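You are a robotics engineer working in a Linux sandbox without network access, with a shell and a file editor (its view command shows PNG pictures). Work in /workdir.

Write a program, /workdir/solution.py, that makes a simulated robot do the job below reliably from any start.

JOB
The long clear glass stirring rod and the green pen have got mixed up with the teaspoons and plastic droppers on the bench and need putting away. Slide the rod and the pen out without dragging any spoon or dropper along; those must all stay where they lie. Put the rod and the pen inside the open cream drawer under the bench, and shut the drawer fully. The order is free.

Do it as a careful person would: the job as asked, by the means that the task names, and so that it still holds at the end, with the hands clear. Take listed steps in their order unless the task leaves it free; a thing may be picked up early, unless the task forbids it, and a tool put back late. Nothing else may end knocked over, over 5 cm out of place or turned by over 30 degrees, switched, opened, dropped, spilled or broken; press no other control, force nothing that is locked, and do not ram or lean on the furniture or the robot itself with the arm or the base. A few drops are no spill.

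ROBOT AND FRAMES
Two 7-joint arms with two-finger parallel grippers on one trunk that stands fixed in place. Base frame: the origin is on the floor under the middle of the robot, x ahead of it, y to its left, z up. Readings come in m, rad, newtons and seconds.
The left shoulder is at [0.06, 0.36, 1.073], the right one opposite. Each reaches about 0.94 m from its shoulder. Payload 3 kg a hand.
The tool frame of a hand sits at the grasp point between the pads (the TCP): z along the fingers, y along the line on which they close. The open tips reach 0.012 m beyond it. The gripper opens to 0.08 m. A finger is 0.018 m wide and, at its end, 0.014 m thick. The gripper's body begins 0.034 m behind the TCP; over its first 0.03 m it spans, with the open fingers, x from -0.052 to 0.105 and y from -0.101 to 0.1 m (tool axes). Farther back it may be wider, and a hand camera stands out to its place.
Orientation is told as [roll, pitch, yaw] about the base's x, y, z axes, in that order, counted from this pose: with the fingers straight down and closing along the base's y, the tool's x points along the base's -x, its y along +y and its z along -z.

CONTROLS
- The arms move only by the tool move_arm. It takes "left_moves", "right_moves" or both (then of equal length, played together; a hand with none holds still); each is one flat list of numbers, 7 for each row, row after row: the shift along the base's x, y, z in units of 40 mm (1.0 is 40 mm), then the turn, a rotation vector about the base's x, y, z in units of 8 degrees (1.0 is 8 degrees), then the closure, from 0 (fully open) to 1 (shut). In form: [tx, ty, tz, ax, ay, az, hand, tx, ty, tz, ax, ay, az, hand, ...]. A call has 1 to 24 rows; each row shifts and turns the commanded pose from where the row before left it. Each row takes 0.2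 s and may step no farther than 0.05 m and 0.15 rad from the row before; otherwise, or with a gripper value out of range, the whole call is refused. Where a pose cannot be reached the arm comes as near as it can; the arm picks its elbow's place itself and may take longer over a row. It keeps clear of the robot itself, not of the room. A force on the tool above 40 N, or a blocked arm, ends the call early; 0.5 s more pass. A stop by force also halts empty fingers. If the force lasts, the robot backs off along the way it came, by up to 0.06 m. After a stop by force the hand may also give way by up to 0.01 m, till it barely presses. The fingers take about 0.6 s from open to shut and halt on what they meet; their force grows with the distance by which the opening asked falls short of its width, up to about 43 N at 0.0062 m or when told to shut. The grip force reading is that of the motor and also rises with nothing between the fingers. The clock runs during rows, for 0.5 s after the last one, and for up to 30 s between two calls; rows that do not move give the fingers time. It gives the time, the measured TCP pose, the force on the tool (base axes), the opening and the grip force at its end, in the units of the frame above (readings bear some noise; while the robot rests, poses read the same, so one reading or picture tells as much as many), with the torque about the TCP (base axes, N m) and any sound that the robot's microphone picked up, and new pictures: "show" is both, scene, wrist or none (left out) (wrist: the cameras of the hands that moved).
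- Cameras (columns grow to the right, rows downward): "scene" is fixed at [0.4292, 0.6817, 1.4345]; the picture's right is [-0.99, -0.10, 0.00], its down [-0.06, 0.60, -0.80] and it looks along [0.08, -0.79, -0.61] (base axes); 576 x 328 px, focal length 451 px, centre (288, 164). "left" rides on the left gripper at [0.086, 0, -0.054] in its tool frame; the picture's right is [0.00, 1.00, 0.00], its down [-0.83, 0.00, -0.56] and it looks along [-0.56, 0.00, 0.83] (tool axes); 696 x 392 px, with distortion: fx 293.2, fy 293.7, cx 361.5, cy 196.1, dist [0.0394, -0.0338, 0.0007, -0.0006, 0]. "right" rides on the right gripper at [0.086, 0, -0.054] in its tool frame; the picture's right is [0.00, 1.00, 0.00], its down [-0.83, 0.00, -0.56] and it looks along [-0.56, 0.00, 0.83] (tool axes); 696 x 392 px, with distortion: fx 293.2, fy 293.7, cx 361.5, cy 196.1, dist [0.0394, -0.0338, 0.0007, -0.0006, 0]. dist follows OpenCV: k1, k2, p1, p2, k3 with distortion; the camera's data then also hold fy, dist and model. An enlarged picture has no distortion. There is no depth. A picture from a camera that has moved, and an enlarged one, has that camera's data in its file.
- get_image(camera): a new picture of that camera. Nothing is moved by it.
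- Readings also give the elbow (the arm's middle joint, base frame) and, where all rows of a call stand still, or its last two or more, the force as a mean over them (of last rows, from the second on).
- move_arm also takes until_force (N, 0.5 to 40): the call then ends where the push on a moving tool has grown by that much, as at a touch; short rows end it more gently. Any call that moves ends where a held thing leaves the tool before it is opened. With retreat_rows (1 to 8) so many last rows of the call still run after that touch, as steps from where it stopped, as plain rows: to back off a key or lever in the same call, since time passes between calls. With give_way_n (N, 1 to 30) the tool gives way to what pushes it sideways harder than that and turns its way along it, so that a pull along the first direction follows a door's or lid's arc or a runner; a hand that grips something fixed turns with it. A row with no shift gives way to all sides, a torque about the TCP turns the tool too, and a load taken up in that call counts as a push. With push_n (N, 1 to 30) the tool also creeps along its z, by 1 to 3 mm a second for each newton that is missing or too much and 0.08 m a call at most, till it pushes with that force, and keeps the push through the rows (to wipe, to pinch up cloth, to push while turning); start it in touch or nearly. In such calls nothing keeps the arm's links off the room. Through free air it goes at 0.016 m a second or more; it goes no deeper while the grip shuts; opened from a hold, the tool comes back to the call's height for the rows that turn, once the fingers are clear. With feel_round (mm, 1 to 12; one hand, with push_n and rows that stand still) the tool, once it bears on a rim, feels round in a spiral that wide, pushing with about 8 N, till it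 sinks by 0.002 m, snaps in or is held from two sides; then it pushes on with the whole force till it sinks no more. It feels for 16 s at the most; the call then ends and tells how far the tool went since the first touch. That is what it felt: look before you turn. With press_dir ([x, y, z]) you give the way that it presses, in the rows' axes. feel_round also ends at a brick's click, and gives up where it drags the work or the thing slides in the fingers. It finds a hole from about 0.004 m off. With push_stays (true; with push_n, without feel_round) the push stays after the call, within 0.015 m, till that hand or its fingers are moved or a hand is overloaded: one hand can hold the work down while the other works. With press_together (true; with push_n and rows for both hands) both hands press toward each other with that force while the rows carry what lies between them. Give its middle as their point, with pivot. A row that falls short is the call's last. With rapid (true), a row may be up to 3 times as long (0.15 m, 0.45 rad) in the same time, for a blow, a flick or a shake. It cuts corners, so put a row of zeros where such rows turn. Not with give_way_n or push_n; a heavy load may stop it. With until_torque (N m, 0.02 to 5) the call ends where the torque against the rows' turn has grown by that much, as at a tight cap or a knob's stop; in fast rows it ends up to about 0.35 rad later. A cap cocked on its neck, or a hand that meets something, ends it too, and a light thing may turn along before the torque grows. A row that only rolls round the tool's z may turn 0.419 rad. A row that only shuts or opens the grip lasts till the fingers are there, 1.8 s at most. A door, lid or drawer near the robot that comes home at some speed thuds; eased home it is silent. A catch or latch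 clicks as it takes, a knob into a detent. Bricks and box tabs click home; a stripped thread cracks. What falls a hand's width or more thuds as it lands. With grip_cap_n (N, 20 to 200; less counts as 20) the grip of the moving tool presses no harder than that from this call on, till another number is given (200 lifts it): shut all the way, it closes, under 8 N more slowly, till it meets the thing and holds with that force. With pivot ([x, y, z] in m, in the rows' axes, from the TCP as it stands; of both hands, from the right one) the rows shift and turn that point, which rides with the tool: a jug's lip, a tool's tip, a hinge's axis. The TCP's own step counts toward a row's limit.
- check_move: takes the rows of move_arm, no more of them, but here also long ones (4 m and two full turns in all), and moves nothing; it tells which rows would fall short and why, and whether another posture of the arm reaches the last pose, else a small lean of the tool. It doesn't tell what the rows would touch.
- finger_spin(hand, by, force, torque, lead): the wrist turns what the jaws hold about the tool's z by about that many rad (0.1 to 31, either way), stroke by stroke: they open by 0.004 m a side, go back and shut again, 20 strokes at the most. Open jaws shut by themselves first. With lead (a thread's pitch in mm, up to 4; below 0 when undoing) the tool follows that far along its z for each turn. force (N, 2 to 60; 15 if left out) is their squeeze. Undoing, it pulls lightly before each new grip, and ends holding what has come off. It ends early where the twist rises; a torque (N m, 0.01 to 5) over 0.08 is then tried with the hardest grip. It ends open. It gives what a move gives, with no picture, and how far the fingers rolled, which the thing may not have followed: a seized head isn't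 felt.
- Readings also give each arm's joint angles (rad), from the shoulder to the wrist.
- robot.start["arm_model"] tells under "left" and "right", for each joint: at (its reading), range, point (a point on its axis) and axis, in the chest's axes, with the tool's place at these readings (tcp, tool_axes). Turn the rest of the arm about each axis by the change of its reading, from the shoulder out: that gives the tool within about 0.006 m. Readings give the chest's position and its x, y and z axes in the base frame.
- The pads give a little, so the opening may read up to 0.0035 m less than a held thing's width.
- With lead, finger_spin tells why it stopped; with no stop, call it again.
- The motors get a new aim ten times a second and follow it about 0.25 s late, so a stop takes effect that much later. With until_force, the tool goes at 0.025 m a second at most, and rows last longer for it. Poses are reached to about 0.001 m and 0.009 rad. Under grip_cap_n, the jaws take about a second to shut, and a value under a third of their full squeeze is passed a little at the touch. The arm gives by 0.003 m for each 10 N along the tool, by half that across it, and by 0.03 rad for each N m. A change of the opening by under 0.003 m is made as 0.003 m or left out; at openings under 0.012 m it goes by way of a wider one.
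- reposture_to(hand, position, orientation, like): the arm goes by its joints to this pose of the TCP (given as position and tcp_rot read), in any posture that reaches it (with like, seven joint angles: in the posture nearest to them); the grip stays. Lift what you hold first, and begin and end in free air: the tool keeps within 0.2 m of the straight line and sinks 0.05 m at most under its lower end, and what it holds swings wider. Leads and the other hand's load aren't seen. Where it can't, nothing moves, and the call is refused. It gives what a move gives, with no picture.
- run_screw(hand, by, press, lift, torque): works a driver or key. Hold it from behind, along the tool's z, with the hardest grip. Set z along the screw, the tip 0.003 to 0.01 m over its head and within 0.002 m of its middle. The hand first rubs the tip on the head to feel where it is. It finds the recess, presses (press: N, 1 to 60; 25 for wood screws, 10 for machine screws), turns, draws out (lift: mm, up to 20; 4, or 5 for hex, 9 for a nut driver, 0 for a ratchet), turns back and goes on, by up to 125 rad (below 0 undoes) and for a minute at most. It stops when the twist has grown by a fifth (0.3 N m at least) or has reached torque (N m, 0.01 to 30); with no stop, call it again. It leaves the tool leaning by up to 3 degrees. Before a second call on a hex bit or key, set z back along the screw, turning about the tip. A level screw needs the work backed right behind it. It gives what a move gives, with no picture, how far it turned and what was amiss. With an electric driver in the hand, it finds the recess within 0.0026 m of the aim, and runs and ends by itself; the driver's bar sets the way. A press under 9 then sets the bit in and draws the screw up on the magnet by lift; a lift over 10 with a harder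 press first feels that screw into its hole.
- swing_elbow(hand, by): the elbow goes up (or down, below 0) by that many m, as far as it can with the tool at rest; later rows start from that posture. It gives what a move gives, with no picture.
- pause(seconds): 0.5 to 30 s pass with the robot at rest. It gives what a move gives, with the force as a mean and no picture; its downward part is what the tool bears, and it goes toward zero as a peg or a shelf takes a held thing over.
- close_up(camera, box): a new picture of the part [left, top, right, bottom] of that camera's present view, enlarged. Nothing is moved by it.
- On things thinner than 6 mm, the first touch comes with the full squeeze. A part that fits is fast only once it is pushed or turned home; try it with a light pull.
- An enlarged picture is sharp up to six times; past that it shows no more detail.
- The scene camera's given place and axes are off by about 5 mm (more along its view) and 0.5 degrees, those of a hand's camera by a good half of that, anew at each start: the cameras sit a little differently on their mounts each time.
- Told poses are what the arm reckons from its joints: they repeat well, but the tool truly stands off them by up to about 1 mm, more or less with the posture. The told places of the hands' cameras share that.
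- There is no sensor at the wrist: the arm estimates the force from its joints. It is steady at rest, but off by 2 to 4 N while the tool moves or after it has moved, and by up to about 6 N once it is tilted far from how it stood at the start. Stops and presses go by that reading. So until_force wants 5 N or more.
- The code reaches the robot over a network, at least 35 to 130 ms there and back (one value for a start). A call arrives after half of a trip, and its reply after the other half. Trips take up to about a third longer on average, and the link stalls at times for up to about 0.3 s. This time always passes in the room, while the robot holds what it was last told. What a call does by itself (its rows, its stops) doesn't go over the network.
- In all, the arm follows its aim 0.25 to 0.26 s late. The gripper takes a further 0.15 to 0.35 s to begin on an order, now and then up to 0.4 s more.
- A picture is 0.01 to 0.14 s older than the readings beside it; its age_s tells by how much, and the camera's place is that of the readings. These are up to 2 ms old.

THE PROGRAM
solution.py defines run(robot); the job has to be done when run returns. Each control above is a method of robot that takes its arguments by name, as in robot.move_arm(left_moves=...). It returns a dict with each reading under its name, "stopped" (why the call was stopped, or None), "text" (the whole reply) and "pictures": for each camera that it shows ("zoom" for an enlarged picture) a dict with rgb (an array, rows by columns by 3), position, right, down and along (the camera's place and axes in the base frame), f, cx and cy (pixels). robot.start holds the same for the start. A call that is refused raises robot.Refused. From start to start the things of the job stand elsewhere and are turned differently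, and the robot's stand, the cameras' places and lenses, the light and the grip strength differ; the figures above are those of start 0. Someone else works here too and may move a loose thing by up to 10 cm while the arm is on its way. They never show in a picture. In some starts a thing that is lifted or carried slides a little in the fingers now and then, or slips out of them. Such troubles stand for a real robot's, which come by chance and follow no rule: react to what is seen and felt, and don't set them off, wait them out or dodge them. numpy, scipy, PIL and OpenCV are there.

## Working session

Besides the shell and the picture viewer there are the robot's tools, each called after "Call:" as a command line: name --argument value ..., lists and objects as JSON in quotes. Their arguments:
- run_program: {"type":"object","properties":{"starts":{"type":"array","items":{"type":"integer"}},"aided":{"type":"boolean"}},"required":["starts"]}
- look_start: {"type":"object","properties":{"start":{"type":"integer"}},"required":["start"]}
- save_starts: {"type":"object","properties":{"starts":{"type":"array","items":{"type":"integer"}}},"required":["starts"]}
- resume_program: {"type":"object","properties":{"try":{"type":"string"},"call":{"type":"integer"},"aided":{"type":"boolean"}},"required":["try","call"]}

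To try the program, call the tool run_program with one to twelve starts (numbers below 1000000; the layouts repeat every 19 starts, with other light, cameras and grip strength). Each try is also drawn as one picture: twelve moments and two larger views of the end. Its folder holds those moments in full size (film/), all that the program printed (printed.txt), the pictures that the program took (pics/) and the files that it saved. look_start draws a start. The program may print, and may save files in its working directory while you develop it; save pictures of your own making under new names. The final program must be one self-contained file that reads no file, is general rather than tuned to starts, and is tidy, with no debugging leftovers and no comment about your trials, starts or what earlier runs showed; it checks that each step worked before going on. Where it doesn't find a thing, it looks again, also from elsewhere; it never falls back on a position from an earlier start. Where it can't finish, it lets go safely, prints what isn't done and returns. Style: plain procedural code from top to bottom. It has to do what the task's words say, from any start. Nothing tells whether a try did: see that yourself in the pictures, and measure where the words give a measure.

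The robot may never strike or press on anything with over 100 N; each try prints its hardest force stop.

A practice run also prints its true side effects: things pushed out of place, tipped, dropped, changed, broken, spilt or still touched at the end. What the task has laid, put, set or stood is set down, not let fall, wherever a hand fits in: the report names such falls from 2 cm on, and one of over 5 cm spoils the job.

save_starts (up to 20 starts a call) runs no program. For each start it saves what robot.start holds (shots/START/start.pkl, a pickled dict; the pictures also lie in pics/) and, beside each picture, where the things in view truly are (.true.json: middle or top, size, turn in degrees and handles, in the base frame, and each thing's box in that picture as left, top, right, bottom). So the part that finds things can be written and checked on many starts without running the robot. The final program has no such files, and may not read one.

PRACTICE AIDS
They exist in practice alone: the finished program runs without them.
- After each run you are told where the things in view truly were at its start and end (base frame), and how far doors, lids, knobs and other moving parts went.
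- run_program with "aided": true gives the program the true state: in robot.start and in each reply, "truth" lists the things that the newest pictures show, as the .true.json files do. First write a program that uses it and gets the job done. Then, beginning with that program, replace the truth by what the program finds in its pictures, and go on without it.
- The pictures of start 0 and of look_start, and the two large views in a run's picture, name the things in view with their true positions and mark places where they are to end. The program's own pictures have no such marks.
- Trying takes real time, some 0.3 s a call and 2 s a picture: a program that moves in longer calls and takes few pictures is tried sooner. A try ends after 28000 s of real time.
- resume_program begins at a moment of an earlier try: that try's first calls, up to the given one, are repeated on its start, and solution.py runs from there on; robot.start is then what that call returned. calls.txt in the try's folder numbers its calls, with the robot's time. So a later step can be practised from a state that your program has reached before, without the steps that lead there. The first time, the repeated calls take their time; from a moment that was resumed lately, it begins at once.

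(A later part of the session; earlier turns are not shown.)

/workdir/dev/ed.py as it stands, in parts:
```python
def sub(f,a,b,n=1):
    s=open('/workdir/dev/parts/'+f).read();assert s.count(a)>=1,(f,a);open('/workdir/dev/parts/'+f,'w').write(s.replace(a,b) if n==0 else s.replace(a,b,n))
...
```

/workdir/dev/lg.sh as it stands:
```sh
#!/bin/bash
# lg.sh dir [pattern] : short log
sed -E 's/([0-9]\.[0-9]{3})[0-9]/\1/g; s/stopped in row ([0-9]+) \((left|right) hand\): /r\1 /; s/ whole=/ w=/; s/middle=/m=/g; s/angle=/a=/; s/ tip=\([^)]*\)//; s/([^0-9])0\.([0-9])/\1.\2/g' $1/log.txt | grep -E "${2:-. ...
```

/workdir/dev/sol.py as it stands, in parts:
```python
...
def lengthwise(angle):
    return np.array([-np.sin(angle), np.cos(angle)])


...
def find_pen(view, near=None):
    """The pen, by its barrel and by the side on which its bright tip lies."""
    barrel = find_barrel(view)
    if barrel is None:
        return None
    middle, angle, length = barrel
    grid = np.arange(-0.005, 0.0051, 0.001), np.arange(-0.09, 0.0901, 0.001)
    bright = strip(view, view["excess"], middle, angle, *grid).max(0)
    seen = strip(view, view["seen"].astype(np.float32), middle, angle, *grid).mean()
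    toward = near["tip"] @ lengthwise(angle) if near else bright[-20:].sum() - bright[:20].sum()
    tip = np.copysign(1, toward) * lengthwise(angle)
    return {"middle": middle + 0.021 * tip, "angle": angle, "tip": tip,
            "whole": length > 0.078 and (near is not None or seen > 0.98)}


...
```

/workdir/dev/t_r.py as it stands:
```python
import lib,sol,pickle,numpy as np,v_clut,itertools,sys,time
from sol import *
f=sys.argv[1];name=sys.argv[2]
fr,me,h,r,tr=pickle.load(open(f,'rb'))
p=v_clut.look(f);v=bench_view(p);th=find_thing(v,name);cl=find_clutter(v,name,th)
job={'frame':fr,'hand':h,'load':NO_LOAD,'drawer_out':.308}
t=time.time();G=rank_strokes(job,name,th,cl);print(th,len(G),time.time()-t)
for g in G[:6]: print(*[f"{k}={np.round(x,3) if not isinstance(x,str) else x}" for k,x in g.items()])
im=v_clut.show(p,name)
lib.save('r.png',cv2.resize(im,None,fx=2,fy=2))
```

```bash
cd /workdir/dev; cat parts/80_drawer.py parts/90_run.py parts/99_dev.py; cat build.py lint.py
```

```text
# ---------------------------------------------------------------- the drawer

def measure_drawer(job):
    """Look how far the drawer stands out; give the picture."""
    for u, v in DRAWER_VIEWPOINTS:
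        if go_to_look(job, (u, v, 0.97, 0, 0.15)):
            picture = look(job)
            out = find_drawer(picture)
            if out is not None:
                job["drawer_out"] = out
                return picture
    raise Trouble("the drawer is not to be seen")


def shows_in_drawer(job, name):
    """Look whether the thing lies on the drawer's floor."""
    picture = measure_drawer(job)
    out, front = job["drawer_out"], 0.03 if name == "rod" else 0
    area = (INSIDE_U - out + front, STOCK_U - out - 0.02, 0.008 - INSIDE_HALF, INSIDE_HALF - 0.008)
    view = top_view(picture, area, FLOOR_Z + 0.004, [BENCH_TOP, UNDER_BENCH] + drawer_boxes(out))
    if view is None:
        return False
    if name == "pen":
        return find_barrel(view) is not None
    note("in drawer", best_band_anywhere(view, crease_votes)) #DEV
    return best_band_anywhere(view, crease_votes)["score"] > 0.2


def rim_pose(out, inside):
    """Where shut fingers touch the top of the drawer's front, from inside or outside."""
    u = FRONT_U - out + (FRONT_THICK + 0.009 if inside else -0.009)
    return np.array([u, 0, FRONT_TOP - 0.004, 0, 0.2 if inside else 0])


def shove_front(job, out):
    """Draw the drawer out or push it in to there, by the top of its front."""
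    pull = out > job["drawer_out"]
    start = rim_pose(job["drawer_out"], pull) + [0.015 if pull else -0.015, 0, 0, 0, 0]
    end = rim_pose(out, pull)
    if not send_handiest(job, [changed(start, z=HOVER_Z), start, end], 0):
        raise Trouble("no hand gets at the drawer")
    hand = job["hand"]
    arrive(job, hand, [changed(start, z=FRONT_TOP + 0.025)])
    if move(job, hand, [start], 0.005, until_force=10):
        raise Trouble("the fingers landed on the drawer's front")
    move(job, hand, [end], 0.005, until_force=38)
    note("shove", job["now"]["stopped"], present_pose(job, hand), job["now"][hand + "_ft_force"]) #DEV
    job["drawer_out"] = out + end[0] - present_pose(job, hand)[0]
    away = changed(end, u=present_pose(job, hand)[0] + (0.008 if pull else -0.008))
    arrive(job, hand, [away, changed(away, z=HOVER_Z)])


def make_room(job):
    """See to it that the drawer stands out far enough for a hand to go down into it."""
    plate = to_bench(job, np.array([[PLATE[1], y, 0] for y in np.linspace(*PLATE[2:4], 99)]))
    nearest = plate[np.abs(plate[:, 1]) < FRONT_HALF + 0.02, 0].max(initial=-1)
    wanted = min(ROOMY, FRONT_U - nearest - 0.015)
    measure_drawer(job)
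    if job["drawer_out"] < wanted - 0.012:
        shove_front(job, wanted)
        measure_drawer(job)
    note("room", job["drawer_out"], wanted) #DEV
    if job["drawer_out"] < wanted - 0.012:
        raise Trouble("the drawer has not come out far enough")


def way_to_drawer(job, hand, goal):
    """Poses that keep the thing low over the bench or the drawer for as long as may be."""
    start = present_pose(job, hand)
    needed = min(0.012, clearance(job, hand, [start]) - 0.002)
    most = max(0.8, strain(job, hand, start), strain(job, hand, goal))
    for lane in (0.022, 0.016, 0.01, 0.0, -0.04, goal[0]):
        along = changed(start, u=min(lane, start[0]))
        for v in (goal[1], np.clip(start[1], -0.13, 0.13)):
            way = [along, changed(along, v=v), changed(goal, yaw=start[3]), goal]
            if (clearance(job, hand, subdivide([start, *way], 0.015, 0.1)) >= needed
                    and max(strain(job, hand, pose) for pose in way) <= most):
                return way
    raise Trouble("there is no clear way to the drawer")


def lay_in_drawer(job, name, grasp):
    """Carry the thing over the drawer, set it down on the drawer's floor and leave it there."""
    hand = grasp["hand"]
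    over = drawer_pose(job, name, hand, grasp["side"], grasp["middle"], present_pose(job, hand)[2])
    low = changed(over, z=FLOOR_Z + TIP + 0.02)
    spot = changed(low, u=max(low[0], -0.095)) if name == "pen" else low
    note("down", clearance(job, hand, subdivide([over, low], 0.01, 1)), clearance(job, hand, [spot])) #DEV
    if clearance(job, hand, subdivide([over, low, spot], 0.01, 1)) < 0.003:
        raise Trouble("the hand has no room in the drawer")
    carry(job, hand, name, way_to_drawer(job, hand, over), 0.03)
    carry(job, hand, name, [low, spot], 0.025)
    if not -0.005 < touch_down(job, hand, spot, FLOOR_Z) < 0.017 or not holds(job, hand, name):
        raise Trouble(f"the {name} did not come down on the drawer's floor")
    set_fingers(job, hand, 0.03, by=0.005)
    job["load"] = NO_LOAD
    arrive(job, hand, [spot, low], 0.02)
    arrive(job, hand, [changed(over, z=HOVER_Z)])


def handle_pose(out, v):
    """Where shut fingers touch the handle; near the bench the hand leans back to clear it."""
    lean = np.interp(out, [0.03, AJAR], [-0.45, -0.3])
    u = HANDLE_U - out - (HANDLE_RADIUS + FINGER_WIDE / 2) / np.cos(lean)
    return np.array([u, v, HANDLE_Z, 0, lean])


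def press_handle(job, force):
    """Ease the drawer in by its handle, till the push has grown by that much at its stop."""
    v = np.clip(to_bench(job, np.zeros(3))[1], -0.025, 0.025)
    start, near, home = (handle_pose(out, v) for out in (job["drawer_out"] + 0.025, 0.03, 0))
    if not send_handiest(job, [changed(start, z=HOVER_Z), start, home], 0):
        raise Trouble("no hand gets at the drawer's handle")
    hand = job["hand"]
    arrive(job, hand, [start])
    way = [near, handle_pose(0.012, v)] if job["drawer_out"] > 0.012 else [start]
    if not move(job, hand, way, 0.005, until_force=38):
        note("push1", job["now"]["stopped"], present_pose(job, hand) - home, job["now"][hand + "_ft_force"], job["now"][hand + "_joint angles"]) #DEV
        move(job, hand, [handle_pose(-0.02, v)], 0.0016, until_force=force)
    note("push2", job["now"]["stopped"], present_pose(job, hand) - home, job["now"][hand + "_ft_force"]) #DEV
    job["drawer_out"] = max(0, home[0] - present_pose(job, hand)[0])
    away = handle_pose(job["drawer_out"] + 0.08, v)
    arrive(job, hand, [away, changed(away, u=away[0] - 0.02, z=HOVER_Z)])


def shut_drawer(job, force):
    """Push the drawer in by its front while the hand has room, and then home by its handle."""
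    measure_drawer(job)
    if job["drawer_out"] > AJAR + 0.02:
        shove_front(job, AJAR)
    if job["drawer_out"] < AJAR + 0.03:
        press_handle(job, force)
    measure_drawer(job)
    if job["drawer_out"] > SHUT:
        raise Trouble(f"the drawer still stands out by {job['drawer_out']:.3f} m")


# ---------------------------------------------------------------- the job

def let_go(job):
    """Set down what the hand may still hold, and bring the hand up into free air."""
    hand, grasp = job["hand"], job["grasp"]
    held = len(job["load"]) and holds(job, hand, grasp["name"])
    if held and present_pose(job, hand)[2] > FLOOR_Z + TIP + 0.018:
        withdraw(job, hand)
        travel(job, hand, changed(grasp["pose"], z=HOVER_Z))
        touch_down(job, hand, grasp["pose"], BENCH_Z)
    if grasp and job["opening"][hand] == 0:
        set_fingers(job, hand, min(grasp["opening"], 0.03))
    job["load"], job["grasp"] = NO_LOAD, None
    withdraw(job, hand)


def put_away(job, name):
    """Bring the thing from the bench into the drawer, unless it lies there already."""
    for strokes_left in (3, 2, 1, 0):
        found = search_bench(job, name)
        if found is None:
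            if shows_in_drawer(job, name):
                return
            raise Trouble(f"the {name} is not to be seen")
        thing, clutter = found
        note("found", name, thing, len(clutter)) #DEV
        sure = name in job["seen"] and lies_within(job["seen"][name], thing, 0.005, 0.015, 0.05)
        job["seen"][name] = thing
        grasps = rank_grasps(job, name, thing, clutter)
        grasp = hover_over(job, [grasp for grasp in grasps if grasp["cost"] < TIGHT])
        if grasp or not strokes_left or not draw_nearer(job, name, thing, clutter):
            break
    grasp = grasp or hover_over(job, grasps)
    if grasp is None:
        raise Trouble(f"no hand gets at the {name}")
    job["grasp"] = grasp = line_up(job, name, thing, clutter, grasp, sure)
    note("grasp", grasp) #DEV
    take_hold(job, name, grasp)
    slide_out(job, name, grasp, clutter)
    lay_in_drawer(job, name, grasp)
    job["grasp"] = None


def succeeds(job, step, *what):
    """Try a step once; after a setback, leave the hand empty and in free air."""
    try:
        step(job, *what)
    except (Trouble, job["robot"].Refused) as trouble:
        print(f"Setback: {trouble}.")
        note("TROUBLE", trouble, job["now"]["time_s"], present_pose(job, job["hand"]), job["now"][job["hand"] + "_opening"], [l for l in job["now"]["text"].split("\n") if not l.startswith(("left", "right", "chest", "time"))]) #DEV
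        let_go(job)
        return False
    return True


def run(robot):
    start = robot.start
    job = {"robot": robot, "now": start, "hand": "left", "grasp": None, "load": NO_LOAD,
           "seen": {}, "drawer_out": 0.38, "opening": dict.fromkeys(HANDS, 0.08),
           "mount_error": {hand: camera_mount_error(start, hand) for hand in HANDS}}
    undone = {name: f"the {name} is not put away" for name in THINGS}
    undone["drawer"] = "the drawer is not shut"
    try:
        locate_bench(job)
        if not any(succeeds(job, make_room) for _ in range(3)):
            raise Trouble("there is no room to reach into the drawer")
        for name in [*THINGS, *THINGS]:
            if name in undone and any(succeeds(job, put_away, name) for _ in range(3)):
                del undone[name]
        note("check", shows_in_drawer(job, "pen"), shows_in_drawer(job, "rod")) #DEV
        if any(succeeds(job, shut_drawer, force) for force in (14, 22, 30)):
            del undone["drawer"]
    except (Trouble, robot.Refused) as trouble:
        print(f"Giving up: {trouble}.")
    if undone:
        print("Not done: " + "; ".join(undone.values()) + ".")
    else:
        print("The rod and the pen are in the drawer, and the drawer is shut.")




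def note(*items): #DEV
    def show(x): #DEV
        if isinstance(x, dict): return "{" + " ".join(f"{k}={show(v)}" for k, v in x.items()) + "}" #DEV
        if isinstance(x, (np.ndarray, list, tuple)): return "(" + " ".join(show(v) for v in x) + ")" #DEV
        if isinstance(x, (float, np.floating)): return f"{x:.4f}" #DEV
        return str(x).replace("the force on the tool changed by as much as was asked; the commanded pose now lies on the row's line, as far along as the tool got", "TOUCH") #DEV
    open("log.txt", "a").write(" ".join(show(x) for x in items) + "\n") #DEV
LOOKS = [] #DEV
def record(job, hand, reply, got): #DEV
    import pickle #DEV
    truth = {} #DEV
    for t in got.get("truth") or []: #DEV
        if "frame" in job and t["name"] in ("pen", "stirring rod"): #DEV
            truth[t["name"][-3:]] = [*to_bench(job, np.array(t["centre"])), (np.radians(t["yaw"]) - job["frame"][2]) % np.pi - np.pi / 2] #DEV
        if "drawer" in t["name"]: truth["out"] = t["now"] #DEV
    note("LOOK", len(LOOKS), hand, reply["time_s"], present_pose(job, hand) if "yaw" in job else "", truth) #DEV
    pickle.dump((job["frame"], job["mount_error"], hand, reply, truth), open(f"look{len(LOOKS):02d}.pkl", "wb")) #DEV
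    LOOKS.append(truth) #DEV
import glob,sys
src=''.join(open(f).read() for f in sorted(glob.glob('/workdir/dev/parts/*.py')))
dev='\n'.join(l for l in src.split('\n') if '#FINAL' not in l)
final='\n'.join(l.replace(' #FINAL','') for l in src.split('\n') if '#DEV' not in l).rstrip('\n')+'\n'
open('/workdir/dev/sol.py','w').write(dev)
if len(sys.argv)>1: open('/workdir/solution.py','w').write(final if sys.argv[1]=='final' else dev)
import ast,re,glob,collections
src=''.join(open(f).read() for f in sorted(glob.glob('/workdir/dev/parts/*.py')))
final='\n'.join(l.replace(' #FINAL','') for l in src.split('\n') if '#DEV' not in l).rstrip('\n')+'\n'
open('/tmp/final.py','w').write(final)
t=ast.parse(final);print(len(final.split('\n')),'lines')
for i,l in enumerate(final.split('\n'),1):
    if len(l)>100 or l!=l.rstrip(): print('long/trailing',i,l)
loads=collections.Counter(n.id for n in ast.walk(t) if isinstance(n,ast.Name) and isinstance(n.ctx,ast.Load))
for n in t.body:
    names=[]
    if isinstance(n,(ast.FunctionDef,ast.ClassDef)): names=[n.name]
    elif isinstance(n,ast.Assign): names=[x.id for tt in n.targets for x in ast.walk(tt) if isinstance(x,ast.Name)]
    elif isinstance(n,(ast.Import,ast.ImportFrom)): names=[a.asname or a.name for a in n.names]
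    for k in names:
        if not loads[k]: print('unused',k)
import builtins
top=set()
for n in ast.walk(t):
    if isinstance(n,(ast.FunctionDef,ast.ClassDef)): top.add(n.name)
    if isinstance(n,ast.Name) and isinstance(n.ctx,ast.Store): top.add(n.id)
    if isinstance(n,ast.arg): top.add(n.arg)
    if isinstance(n,(ast.Import,ast.ImportFrom)): top|={a.asname or a.name for a in n.names}
    if isinstance(n,ast.ExceptHandler): top.add(n.name)
print('undefined',[k for k in loads if k not in top and not hasattr(builtins,k)])
for f in ast.walk(t):
    if isinstance(f,ast.FunctionDef):
        L={n.id for n in ast.walk(f) if isinstance(n,ast.Name) and isinstance(n.ctx,ast.Load)}
        S={n.id for n in ast.walk(f) if isinstance(n,ast.Name) and isinstance(n.ctx,ast.Store)}|{a.arg for a in f.args.args}
        if S-L-{'_'}: print('local unused',f.name,S-L-{'_'})
print(re.findall(r'note\(|record\(|#DEV|open\(',final), re.findall(r'\n\n\n\n',final))
```

```bash
cd /workdir/dev; cp -r parts parts_v3; python3 - <<'E'
from ed import *
sub('40_things.py','''    toward = near["tip"] @ lengthwise(angle) if near else bright[-20:].sum() - bright[:20].sum()
''','''    ahead, behind = (way[-20:].mean() - way[-40:-22].mean() for way in (bright, bright[::-1]))
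    toward = near["tip"] @ lengthwise(angle) if near else ahead - behind
''')
E
python3 build.py dev; python3 lint.py; grep -n "ahead, behind" -B8 -A6 sol.py; python3 t_r.py ../runs/017_start112/look05.pkl pen | head; cat exp5.py; ls ../runs | tail -20
```

```text
1237 lines
unused run
undefined []
[] []
363-    """The pen, by its barrel and by the side on which its bright tip lies."""
364-    barrel = find_barrel(view)
365-    if barrel is None:
366-        return None
367-    middle, angle, length = barrel
368-    grid = np.arange(-0.005, 0.0051, 0.001), np.arange(-0.09, 0.0901, 0.001)
369-    bright = strip(view, view["excess"], middle, angle, *grid).max(0)
370-    seen = strip(view, view["seen"].astype(np.float32), middle, angle, *grid).mean()
371:    ahead, behind = (way[-20:].mean() - way[-40:-22].mean() for way in (bright, bright[::-1]))
372-    toward = near["tip"] @ lengthwise(angle) if near else ahead - behind
373-    tip = np.copysign(1, toward) * lengthwise(angle)
374-    return {"middle": middle + 0.021 * tip, "angle": angle, "tip": tip,
375-            "whole": length > 0.078 and (near is not None or seen > 0.98)}
376-
377-
{'middle': array([0.11355452, 0.19354089]), 'angle': np.float64(0.3794721760671693), 'tip': array([-0.37043025,  0.92886029]), 'whole': np.True_} 17 2.031668186187744
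hand=left pose=[ 0.087  0.268  0.815  0.17  -0.4  ] pull=0.05 cost=3.006 along=0.032 room=0.012 lever=0.032 behind=-0.15
hand=left pose=[ 0.079  0.265  0.815  0.35  -0.4  ] pull=0.05 cost=3.072 along=0.032 room=0.015 lever=0.032 behind=-0.15
hand=left pose=[ 0.078  0.264  0.815  0.379 -0.4  ] pull=0.05 cost=3.074 along=0.032 room=0.015 lever=0.032 behind=-0.15
hand=left pose=[ 0.084  0.267  0.815  0.35  -0.4  ] pull=0.05 cost=3.08 along=0.032 room=0.013 lever=0.032 behind=0.2
hand=left pose=[ 0.083  0.266  0.815  0.379 -0.4  ] pull=0.05 cost=3.09 along=0.032 room=0.012 lever=0.032 behind=0.2
hand=left pose=[ 0.079  0.265  0.815  0.379 -0.25 ] pull=0.05 cost=3.281 along=0.032 room=0.009 lever=0.032 behind=-0.15

_make_room=make_room
def make_room(job):
    _make_room(job)
    thing,clutter=search_bench(job,"rod");note("BEFORE",thing)
    note("DRAWN",draw_nearer(job,"rod",thing,clutter))
    name="pen"
    thing,clutter=search_bench(job,name);sz=THINGS[name];a=thing["angle"]
    d=0
    while d<.045 and least_gap(clutter,thing["middle"]+[d+.002,0],a,sz["length"],sz["thick"])>.002: d+=.002
    note("NUDGE",name,thing["middle"],d)
    p=thing["middle"]-.026*crosswise(a)
    pose=np.array([*p,GRASP_Z+.001,a,0]);end=pose+[d+.0085,0,0,0,0]
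    if clearance(job,job["hand"],[end])<.003: note("NUDGE no room");return
    assert send_handiest(job,[changed(pose,z=HOVER_Z),pose,end],.06)
    arrive(job,job["hand"],[pose],.01);arrive(job,job["hand"],[end],.002);arrive(job,job["hand"],[pose,changed(pose,z=HOVER_Z)],.01)
017_start113
017_start114
017_start115
017_start116
017_start117
017_start118
017_start2120
017_start3121
018_start101
019_start112
020_start112
021_start120
021_start125
021_start126
021_start128
021_start133
022_start135
022_start139
022_start141
022_start145
```

```bash
cd /workdir/dev; cat sol.py exp5.py > ../solution.py; echo ok
```

```text
ok
```

Call:
run_program --starts '[139,145,135,141]' --aided true

```text
start 139: the program ran to its end; ended at 208 s after 129 calls; force stops 0; side effects: none; picture: runs/023_start139/film.png
truly, at the start (base frame, m): stirring rod middle [0.62, -0.1, 0.803], turned -90.0 degrees; valves drawer middle [0.51, -0.17, 0.622], slid to 0.25 (shut 0.0, open 0.38); pen middle [0.62, 0.15, 0.805], turned -90.0 degrees; teaspoon middle [0.67, 0.01, 0.807], turned -80.0 degrees; dropper middle [0.775, -0.164, 0.807], turned 14.0 degrees; dropper middle [0.67, 0.18, 0.807], turned -100.0 degrees; teaspoon middle [0.625, 0.31, 0.807], turned -70.0 degrees; left instrument stand flow dial middle [0.72, -0.072, 0.86], turned to 0.0 degrees (shut 0.0, open 240.0); teaspoon middle [0.625, -0.32, 0.807], turned 70.0 degrees; left instrument stand range dial middle [0.74, -0.072, 1.174], turned to 0.0 degrees (shut 0.0, open 240.0)
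truly, at the end (base frame, m): valves drawer middle [0.76, -0.17, 0.622], slid to 0.0 (shut 0.0, open 0.38); teaspoon middle [0.67, 0.01, 0.807], turned -80.0 degrees; dropper middle [0.775, -0.164, 0.807], turned 14.0 degrees; teaspoon middle [0.625, -0.32, 0.807], turned 70.0 degrees; left instrument stand flow dial middle [0.72, -0.072, 0.86], turned to 0.0 degrees (shut 0.0, open 240.0); left instrument stand range dial middle [0.74, -0.072, 1.174], turned to 0.0 degrees (shut 0.0, open 240.0)
truly, parts that move: valves drawer slides from 0 (shut) to 380 (open) mm: 250 at the start, -0 to 306 on the way, 0 at the end; left instrument stand flow dial turns from 0 (shut) to 240 (open) degrees: 0 at the start, 0 to 0 on the way, 0 at the end; left instrument stand range dial turns from 0 (shut) to 240 (open) degrees: 0 at the start, 0 to 0 on the way, 0 at the end
The rod and the pen are in the drawer, and the drawer is shut.

start 145: the program ran to its end; ended at 218 s after 130 calls; force stops 0; side effects: none; picture: runs/023_start145/film.png
truly, at the start (base frame, m): stirring rod middle [0.72, -0.064, 0.803], turned -90.0 degrees; valves drawer middle [0.61, -0.17, 0.622], slid to 0.25 (shut 0.0, open 0.38); pen middle [0.711, 0.175, 0.805], turned 80.0 degrees; teaspoon middle [0.77, 0.046, 0.807], turned -80.0 degrees; dropper middle [0.884, -0.258, 0.807], turned -116.0 degrees; dropper middle [0.77, 0.216, 0.807], turned -100.0 degrees; teaspoon middle [0.725, 0.346, 0.807], turned -70.0 degrees; teaspoon middle [0.725, -0.284, 0.807], turned 70.0 degrees; left instrument stand flow dial middle [0.82, -0.072, 0.86], turned to 0.0 degrees (shut 0.0, open 240.0)
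truly, at the end (base frame, m): stirring rod middle [0.848, -0.148, 0.587], turned -90.0 degrees; valves drawer middle [0.86, -0.17, 0.622], slid to 0.0 (shut 0.0, open 0.38); pen middle [0.881, -0.131, 0.588], turned 90.0 degrees; teaspoon middle [0.77, 0.046, 0.807], turned -80.0 degrees; dropper middle [0.884, -0.258, 0.807], turned -116.0 degrees; teaspoon middle [0.725, -0.284, 0.807], turned 70.0 degrees; left instrument stand flow dial middle [0.82, -0.072, 0.86], turned to 0.0 degrees (shut 0.0, open 240.0)
truly, parts that move: valves drawer slides from 0 (shut) to 380 (open) mm: 250 at the start, -0 to 307.7 on the way, 0 at the end; left instrument stand flow dial turns from 0 (shut) to 240 (open) degrees: 0 at the start, 0 to 0 on the way, 0 at the end; eluents cupboard door turns from 0 (shut) to 100 (open) degrees: 0 at the start, 0 to 0 on the way, 0 at the end
The rod and the pen are in the drawer, and the drawer is shut.

start 135: the program ran to its end; ended at 237 s after 135 calls; force stops 0; side effects: none; picture: runs/023_start135/film.png
truly, at the start (base frame, m): stirring rod middle [0.786, -0.233, 0.803], turned 70.0 degrees; valves drawer middle [0.56, -0.17, 0.622], slid to 0.25 (shut 0.0, open 0.38); pen middle [0.667, -0.069, 0.805], turned 83.0 degrees; teaspoon middle [0.72, -0.024, 0.807], turned -80.0 degrees; dropper middle [0.9, -0.307, 0.807], turned 100.0 degrees; teaspoon middle [0.675, -0.354, 0.807], turned 70.0 degrees; left instrument stand zero dial middle [0.79, -0.017, 1.174], turned to 120.0 degrees (shut 0.0, open 240.0); left instrument stand range dial middle [0.79, -0.072, 1.174], turned to 0.0 degrees (shut 0.0, open 240.0); dropper middle [0.72, 0.146, 0.807], turned -100.0 degrees; teaspoon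 middle [0.675, 0.276, 0.807], turned -70.0 degrees; left instrument stand flow dial middle [0.77, -0.072, 0.86], turned to 0.0 degrees (shut 0.0, open 240.0)
truly, at the end (base frame, m): valves drawer middle [0.81, -0.17, 0.622], slid to 0.0 (shut 0.0, open 0.38); teaspoon middle [0.72, -0.024, 0.807], turned -80.0 degrees; dropper middle [0.9, -0.307, 0.807], turned 100.0 degrees; left instrument stand flow dial middle [0.77, -0.072, 0.86], turned to 0.0 degrees (shut 0.0, open 240.0); teaspoon middle [0.675, -0.354, 0.807], turned 70.0 degrees; left instrument stand range dial middle [0.79, -0.072, 1.174], turned to 0.0 degrees (shut 0.0, open 240.0); left instrument stand zero dial middle [0.79, -0.017, 1.174], turned to 120.0 degrees (shut 0.0, open 240.0); dropper middle [0.72, 0.146, 0.807], turned -100.0 degrees
truly, parts that move: valves drawer slides from 0 (shut) to 380 (open) mm: 250 at the start, -0 to 304 on the way, 0 at the end; left instrument stand zero dial turns from 0 (shut) to 240 (open) degrees: 120 at the start, 120 to 120 on the way, 120 at the end; left instrument stand range dial turns from 0 (shut) to 240 (open) degrees: 0 at the start, 0 to 0 on the way, 0 at the end; left instrument stand flow dial turns from 0 (shut) to 240 (open) degrees: 0 at the start, 0 to 0 on the way, 0 at the end; eluents cupboard door turns from 0 (shut) to 100 (open) degrees: 0 at the start, 0 to 0 on the way, 0 at the end
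The rod and the pen are in the drawer, and the drawer is shut.

start 141: the program ran to its end; ended at 175 s after 110 calls; force stops 0; side effects: none; picture: runs/023_start141/film.png
truly, at the start (base frame, m): stirring rod middle [0.67, -0.024, 0.803], turned -90.0 degrees; valves drawer middle [0.56, -0.17, 0.622], slid to 0.25 (shut 0.0, open 0.38); pen middle [0.639, 0.172, 0.805], turned 85.0 degrees; teaspoon middle [0.717, 0.037, 0.807], turned 86.0 degrees; dropper middle [0.81, -0.209, 0.807], turned 60.0 degrees; dropper middle [0.72, 0.256, 0.807], turned -100.0 degrees; left instrument stand zero dial middle [0.79, -0.017, 1.174], turned to 120.0 degrees (shut 0.0, open 240.0); left instrument stand flow dial middle [0.77, -0.072, 0.86], turned to 0.0 degrees (shut 0.0, open 240.0); teaspoon middle [0.675, -0.244, 0.807], turned 70.0 degrees; left instrument stand range dial middle [0.79, -0.072, 1.174], turned to 0.0 degrees (shut 0.0, open 240.0); teaspoon middle [0.675, 0.386, 0.807], turned -70.0 degrees
truly, at the end (base frame, m): valves drawer middle [0.81, -0.17, 0.622], slid to 0.0 (shut 0.0, open 0.38); teaspoon middle [0.717, 0.037, 0.807], turned 86.0 degrees; dropper middle [0.81, -0.209, 0.807], turned 60.0 degrees; teaspoon middle [0.675, -0.244, 0.807], turned 70.0 degrees; left instrument stand flow dial middle [0.77, -0.072, 0.86], turned to 0.0 degrees (shut 0.0, open 240.0); left instrument stand range dial middle [0.79, -0.072, 1.174], turned to 0.0 degrees (shut 0.0, open 240.0); left instrument stand zero dial middle [0.79, -0.017, 1.174], turned to 120.0 degrees (shut 0.0, open 240.0)
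truly, parts that move: valves drawer slides from 0 (shut) to 380 (open) mm: 250 at the start, -0 to 304.4 on the way, 0 at the end; left instrument stand zero dial turns from 0 (shut) to 240 (open) degrees: 120 at the start, 120 to 120 on the way, 120 at the end; left instrument stand flow dial turns from 0 (shut) to 240 (open) degrees: 0 at the start, 0 to 0 on the way, 0 at the end; left instrument stand range dial turns from 0 (shut) to 240 (open) degrees: 0 at the start, 0 to 0 on the way, 0 at the end
The rod and the pen are in the drawer, and the drawer is shut.
```

```bash
cd /workdir/dev; for s in 139 145 135 141; do echo == $s; ./lg.sh ../runs/023_start$s 'stroke|TROUBLE|MISS|NUDGE|DRAWN|check|^grasp|found' 220; done
```

```text
== 139
DRAWN False
NUDGE pen (.051 .318) .020
found pen {m=(.066 .318) a=-.009 w=True} 3884
stroke {hand=left pose=(.051 .296 .815 -.350 -.250) pull=.040 cost=2.168 along=.021 room=.036 lever=.021 behind=.200}
found pen {m=(.061 .315) a=-.061 w=True} 4006
stroke {hand=left pose=(.067 .310 .815 -.061 -.250) pull=.040 cost=1.345 along=.042 room=.026 lever=-.004 behind=.550}
found pen {m=(.022 .316) a=-.048 w=True} 3790
grasp {name=pen hand=left side=-1 pose=(.016 .313 .813 -1.607 .000) opening=.041 room=.017 gap=.038 aside=.007 m=-.000 cost=.212}
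found rod {m=(.049 .069) a=-.004 w=True score=.489} 3910
grasp {name=rod hand=left side=-1 pose=(.037 .029 .813 -1.575 .000) opening=.051 room=.022 gap=.060 aside=.014 m=.040 cost=1.472}
check True True
== 145
DRAWN False
NUDGE pen (.041 .345) .034
found pen {m=(.071 .342) a=-.155 w=True} 3790
stroke {hand=left pose=(.066 .348 .815 -.155 -.250) pull=.050 cost=2.844 along=-.042 room=.033 lever=.004 behind=-.150}
found pen {m=(.062 .341) a=-.171 w=True} 3850
stroke {hand=left pose=(.063 .345 .815 -.171 -.250) pull=.040 cost=1.563 along=-.042 room=.034 lever=.004 behind=.200}
found pen {m=(.033 .339) a=-.151 w=True} 4010
grasp {name=pen hand=left side=-1 pose=(.036 .360 .813 -1.723 .000) opening=.027 room=.020 gap=.029 aside=0 m=-.026 cost=.426}
found rod {m=(.049 .103) a=-.004 w=True score=.419} 3134
grasp {name=rod hand=right side=1 pose=(.044 .036 .813 1.570 .000) opening=.037 room=.014 gap=.070 aside=.007 m=-.066 cost=2.372}
check True True
== 135
stroke {hand=right pose=(.158 -.035 .815 .350 -.250) pull=.030 cost=-.900 along=.000 room=.014 lever=.000 behind=1}
DRAWN True
NUDGE pen (.045 .100) .024
found pen {m=(.066 .178) a=.141 w=True} 3478
stroke {hand=right pose=(.073 .173 .815 .141 -.250) pull=.040 cost=1.838 along=-.053 room=.024 lever=-.006 behind=.550}
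found pen {m=(.031 .178) a=.026 w=True} 3478
grasp {name=pen hand=right side=1 pose=(.023 .161 .813 1.588 .000) opening=.041 room=.019 gap=.032 aside=.007 m=-.020 cost=.283}
found rod {m=(.153 -.029) a=-.445 w=False score=.365} 3078
grasp {name=rod hand=right side=1 pose=(.147 -.041 .813 1.117 .000) opening=.023 room=.041 gap=.082 aside=0 m=-.013 cost=.166}
MISS None (-.001 -.007 -.000 .001 .014) (.156 -.026 .812 1.118 .014) (.052 .937 .241 1.332 -.260 .913 -.759) .006 ()
MISS None (.001 .008 .000 -.005 -.010) (.159 -.010 .845 1.111 -.010) (.059 .892 .258 1.328 -.241 .942 -.747) .006 ()
check True True
== 141
stroke {hand=left pose=(.062 .146 .815 -.004 -.250) pull=.030 cost=-.895 along=-.042 room=.033 lever=.004 behind=1}
DRAWN True
NUDGE pen (.019 .343) .002
found pen {m=(.019 .343) a=-.118 w=True} 4728
grasp {name=pen hand=left side=-1 pose=(.019 .343 .813 -1.670 .000) opening=.027 room=.023 gap=.040 aside=0 m=-.006 cost=.017}
found rod {m=(.023 .144) a=.004 w=True score=.276} 4352
grasp {name=rod hand=left side=-1 pose=(.023 .158 .813 -1.566 .000) opening=.023 room=.018 gap=.040 aside=0 m=-.013 cost=.330}
check True True
```

```bash
cd /workdir/dev; python3 build.py final; python3 lint.py; cmp /tmp/final.py ../solution.py && echo same; grep -n "#" ../solution.py | grep -v "# ----" | cut -c1-140
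```

```text
1237 lines
unused run
undefined []
[] []
same
16:# A thing is gripped no farther than "grip" from its middle.
20:# The furniture, as boxes (u0, u1, v0, v1, z0, z1) in the bench frame.
24:    (0.16, 0.60, 0.06, 0.367, 0.81, 1.24),      # grey instrument
25:    (0.17, 0.60, 0.41, 0.80, 0.81, 1.29),       # cream instrument
26:    (0.13, 0.16, -0.22, -0.188, 0.80, 1.33),    # shelf posts
28:    (0.03, 0.09, -0.348, -0.288, 0.80, 1.16),   # leg of the stand
31:    (0.132, 0.16, 0.083, 0.113, 0.845, 0.875),  # flow dial
32:    (0.134, 0.16, 0.208, 0.292, 0.874, 0.98),   # tube loops
34:    (0.125, 0.16, 0.29, 0.37, 1.07, 1.16),      # gauge
35:    (0.11, 0.70, -0.23, 0.91, 1.32, 2.0),       # shelf
36:    (0.02, 0.70, -1.2, -0.288, 0.80, 2.0),      # stand
40:# The drawer. u is told for the shut drawer, whose front has its face at FRONT_U.
43:STOCK_U = 0.33                                  # the boxes at its back begin here
46:# The robot, in its base frame and in the tool frame.
52:PAD_CORNER = np.array([0.009, 0.0091, -0.0048])  # y counted from the pad's face
55:GRIP = 25                                       # N
58:ROOMY, AJAR, SHUT = 0.31, 0.105, 0.0045         # how far the drawer stands out
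59:SURE_FIT = 0.45                                 # the least match of bench and pictures
60:TIGHT = 8                                       # from this cost on, a grasp is a last resort
61:SURVEY = (1.0, 0, -0.12)                        # height, yaw and pitch to look over the bench
286:# A found thing is a dict: middle (u, v), angle (0 along the bench's edge), whole.
481:    # What stands higher than the view's plane shows farther from the camera than it is.
488:# A pose is (u, v, z, yaw, pitch). At yaw 0 the fingers close along the bench's edge
489:# and the camera faces the bench; below pitch 0 the fingers point toward the bench.
529:    box_balls((-0.032, 0.032, -0.101, 0.101, -0.10, -0.034), 0.008, 0.018),  # body
530:    box_balls((-0.052, -0.03, -0.02, 0.02, -0.075, -0.034), 0.004, 0.018),   # its back
531:    box_balls((0.065, 0.112, -0.023, 0.023, -0.088, -0.036), 0.008, 0.018),  # camera
532:    box_balls((-0.035, 0.035, -0.088, 0.088, -0.16, -0.10), 0.02, 0.025),    # flange
533:    [(0, 0, z, 0.048) for z in np.arange(-0.25, -0.11, 0.02)],               # wrist
782:# A grasp is a dict: the thing's name, hand, side (the way the hand is turned), pose, opening,
783:# middle (where the thing's middle lies along the tool's x) and cost.
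953:# A stroke is a dict: hand, pose, pull (from there toward the bench's edge) and cost.
984:    # The other finger has to miss the thing, unless both meet it alike.
```

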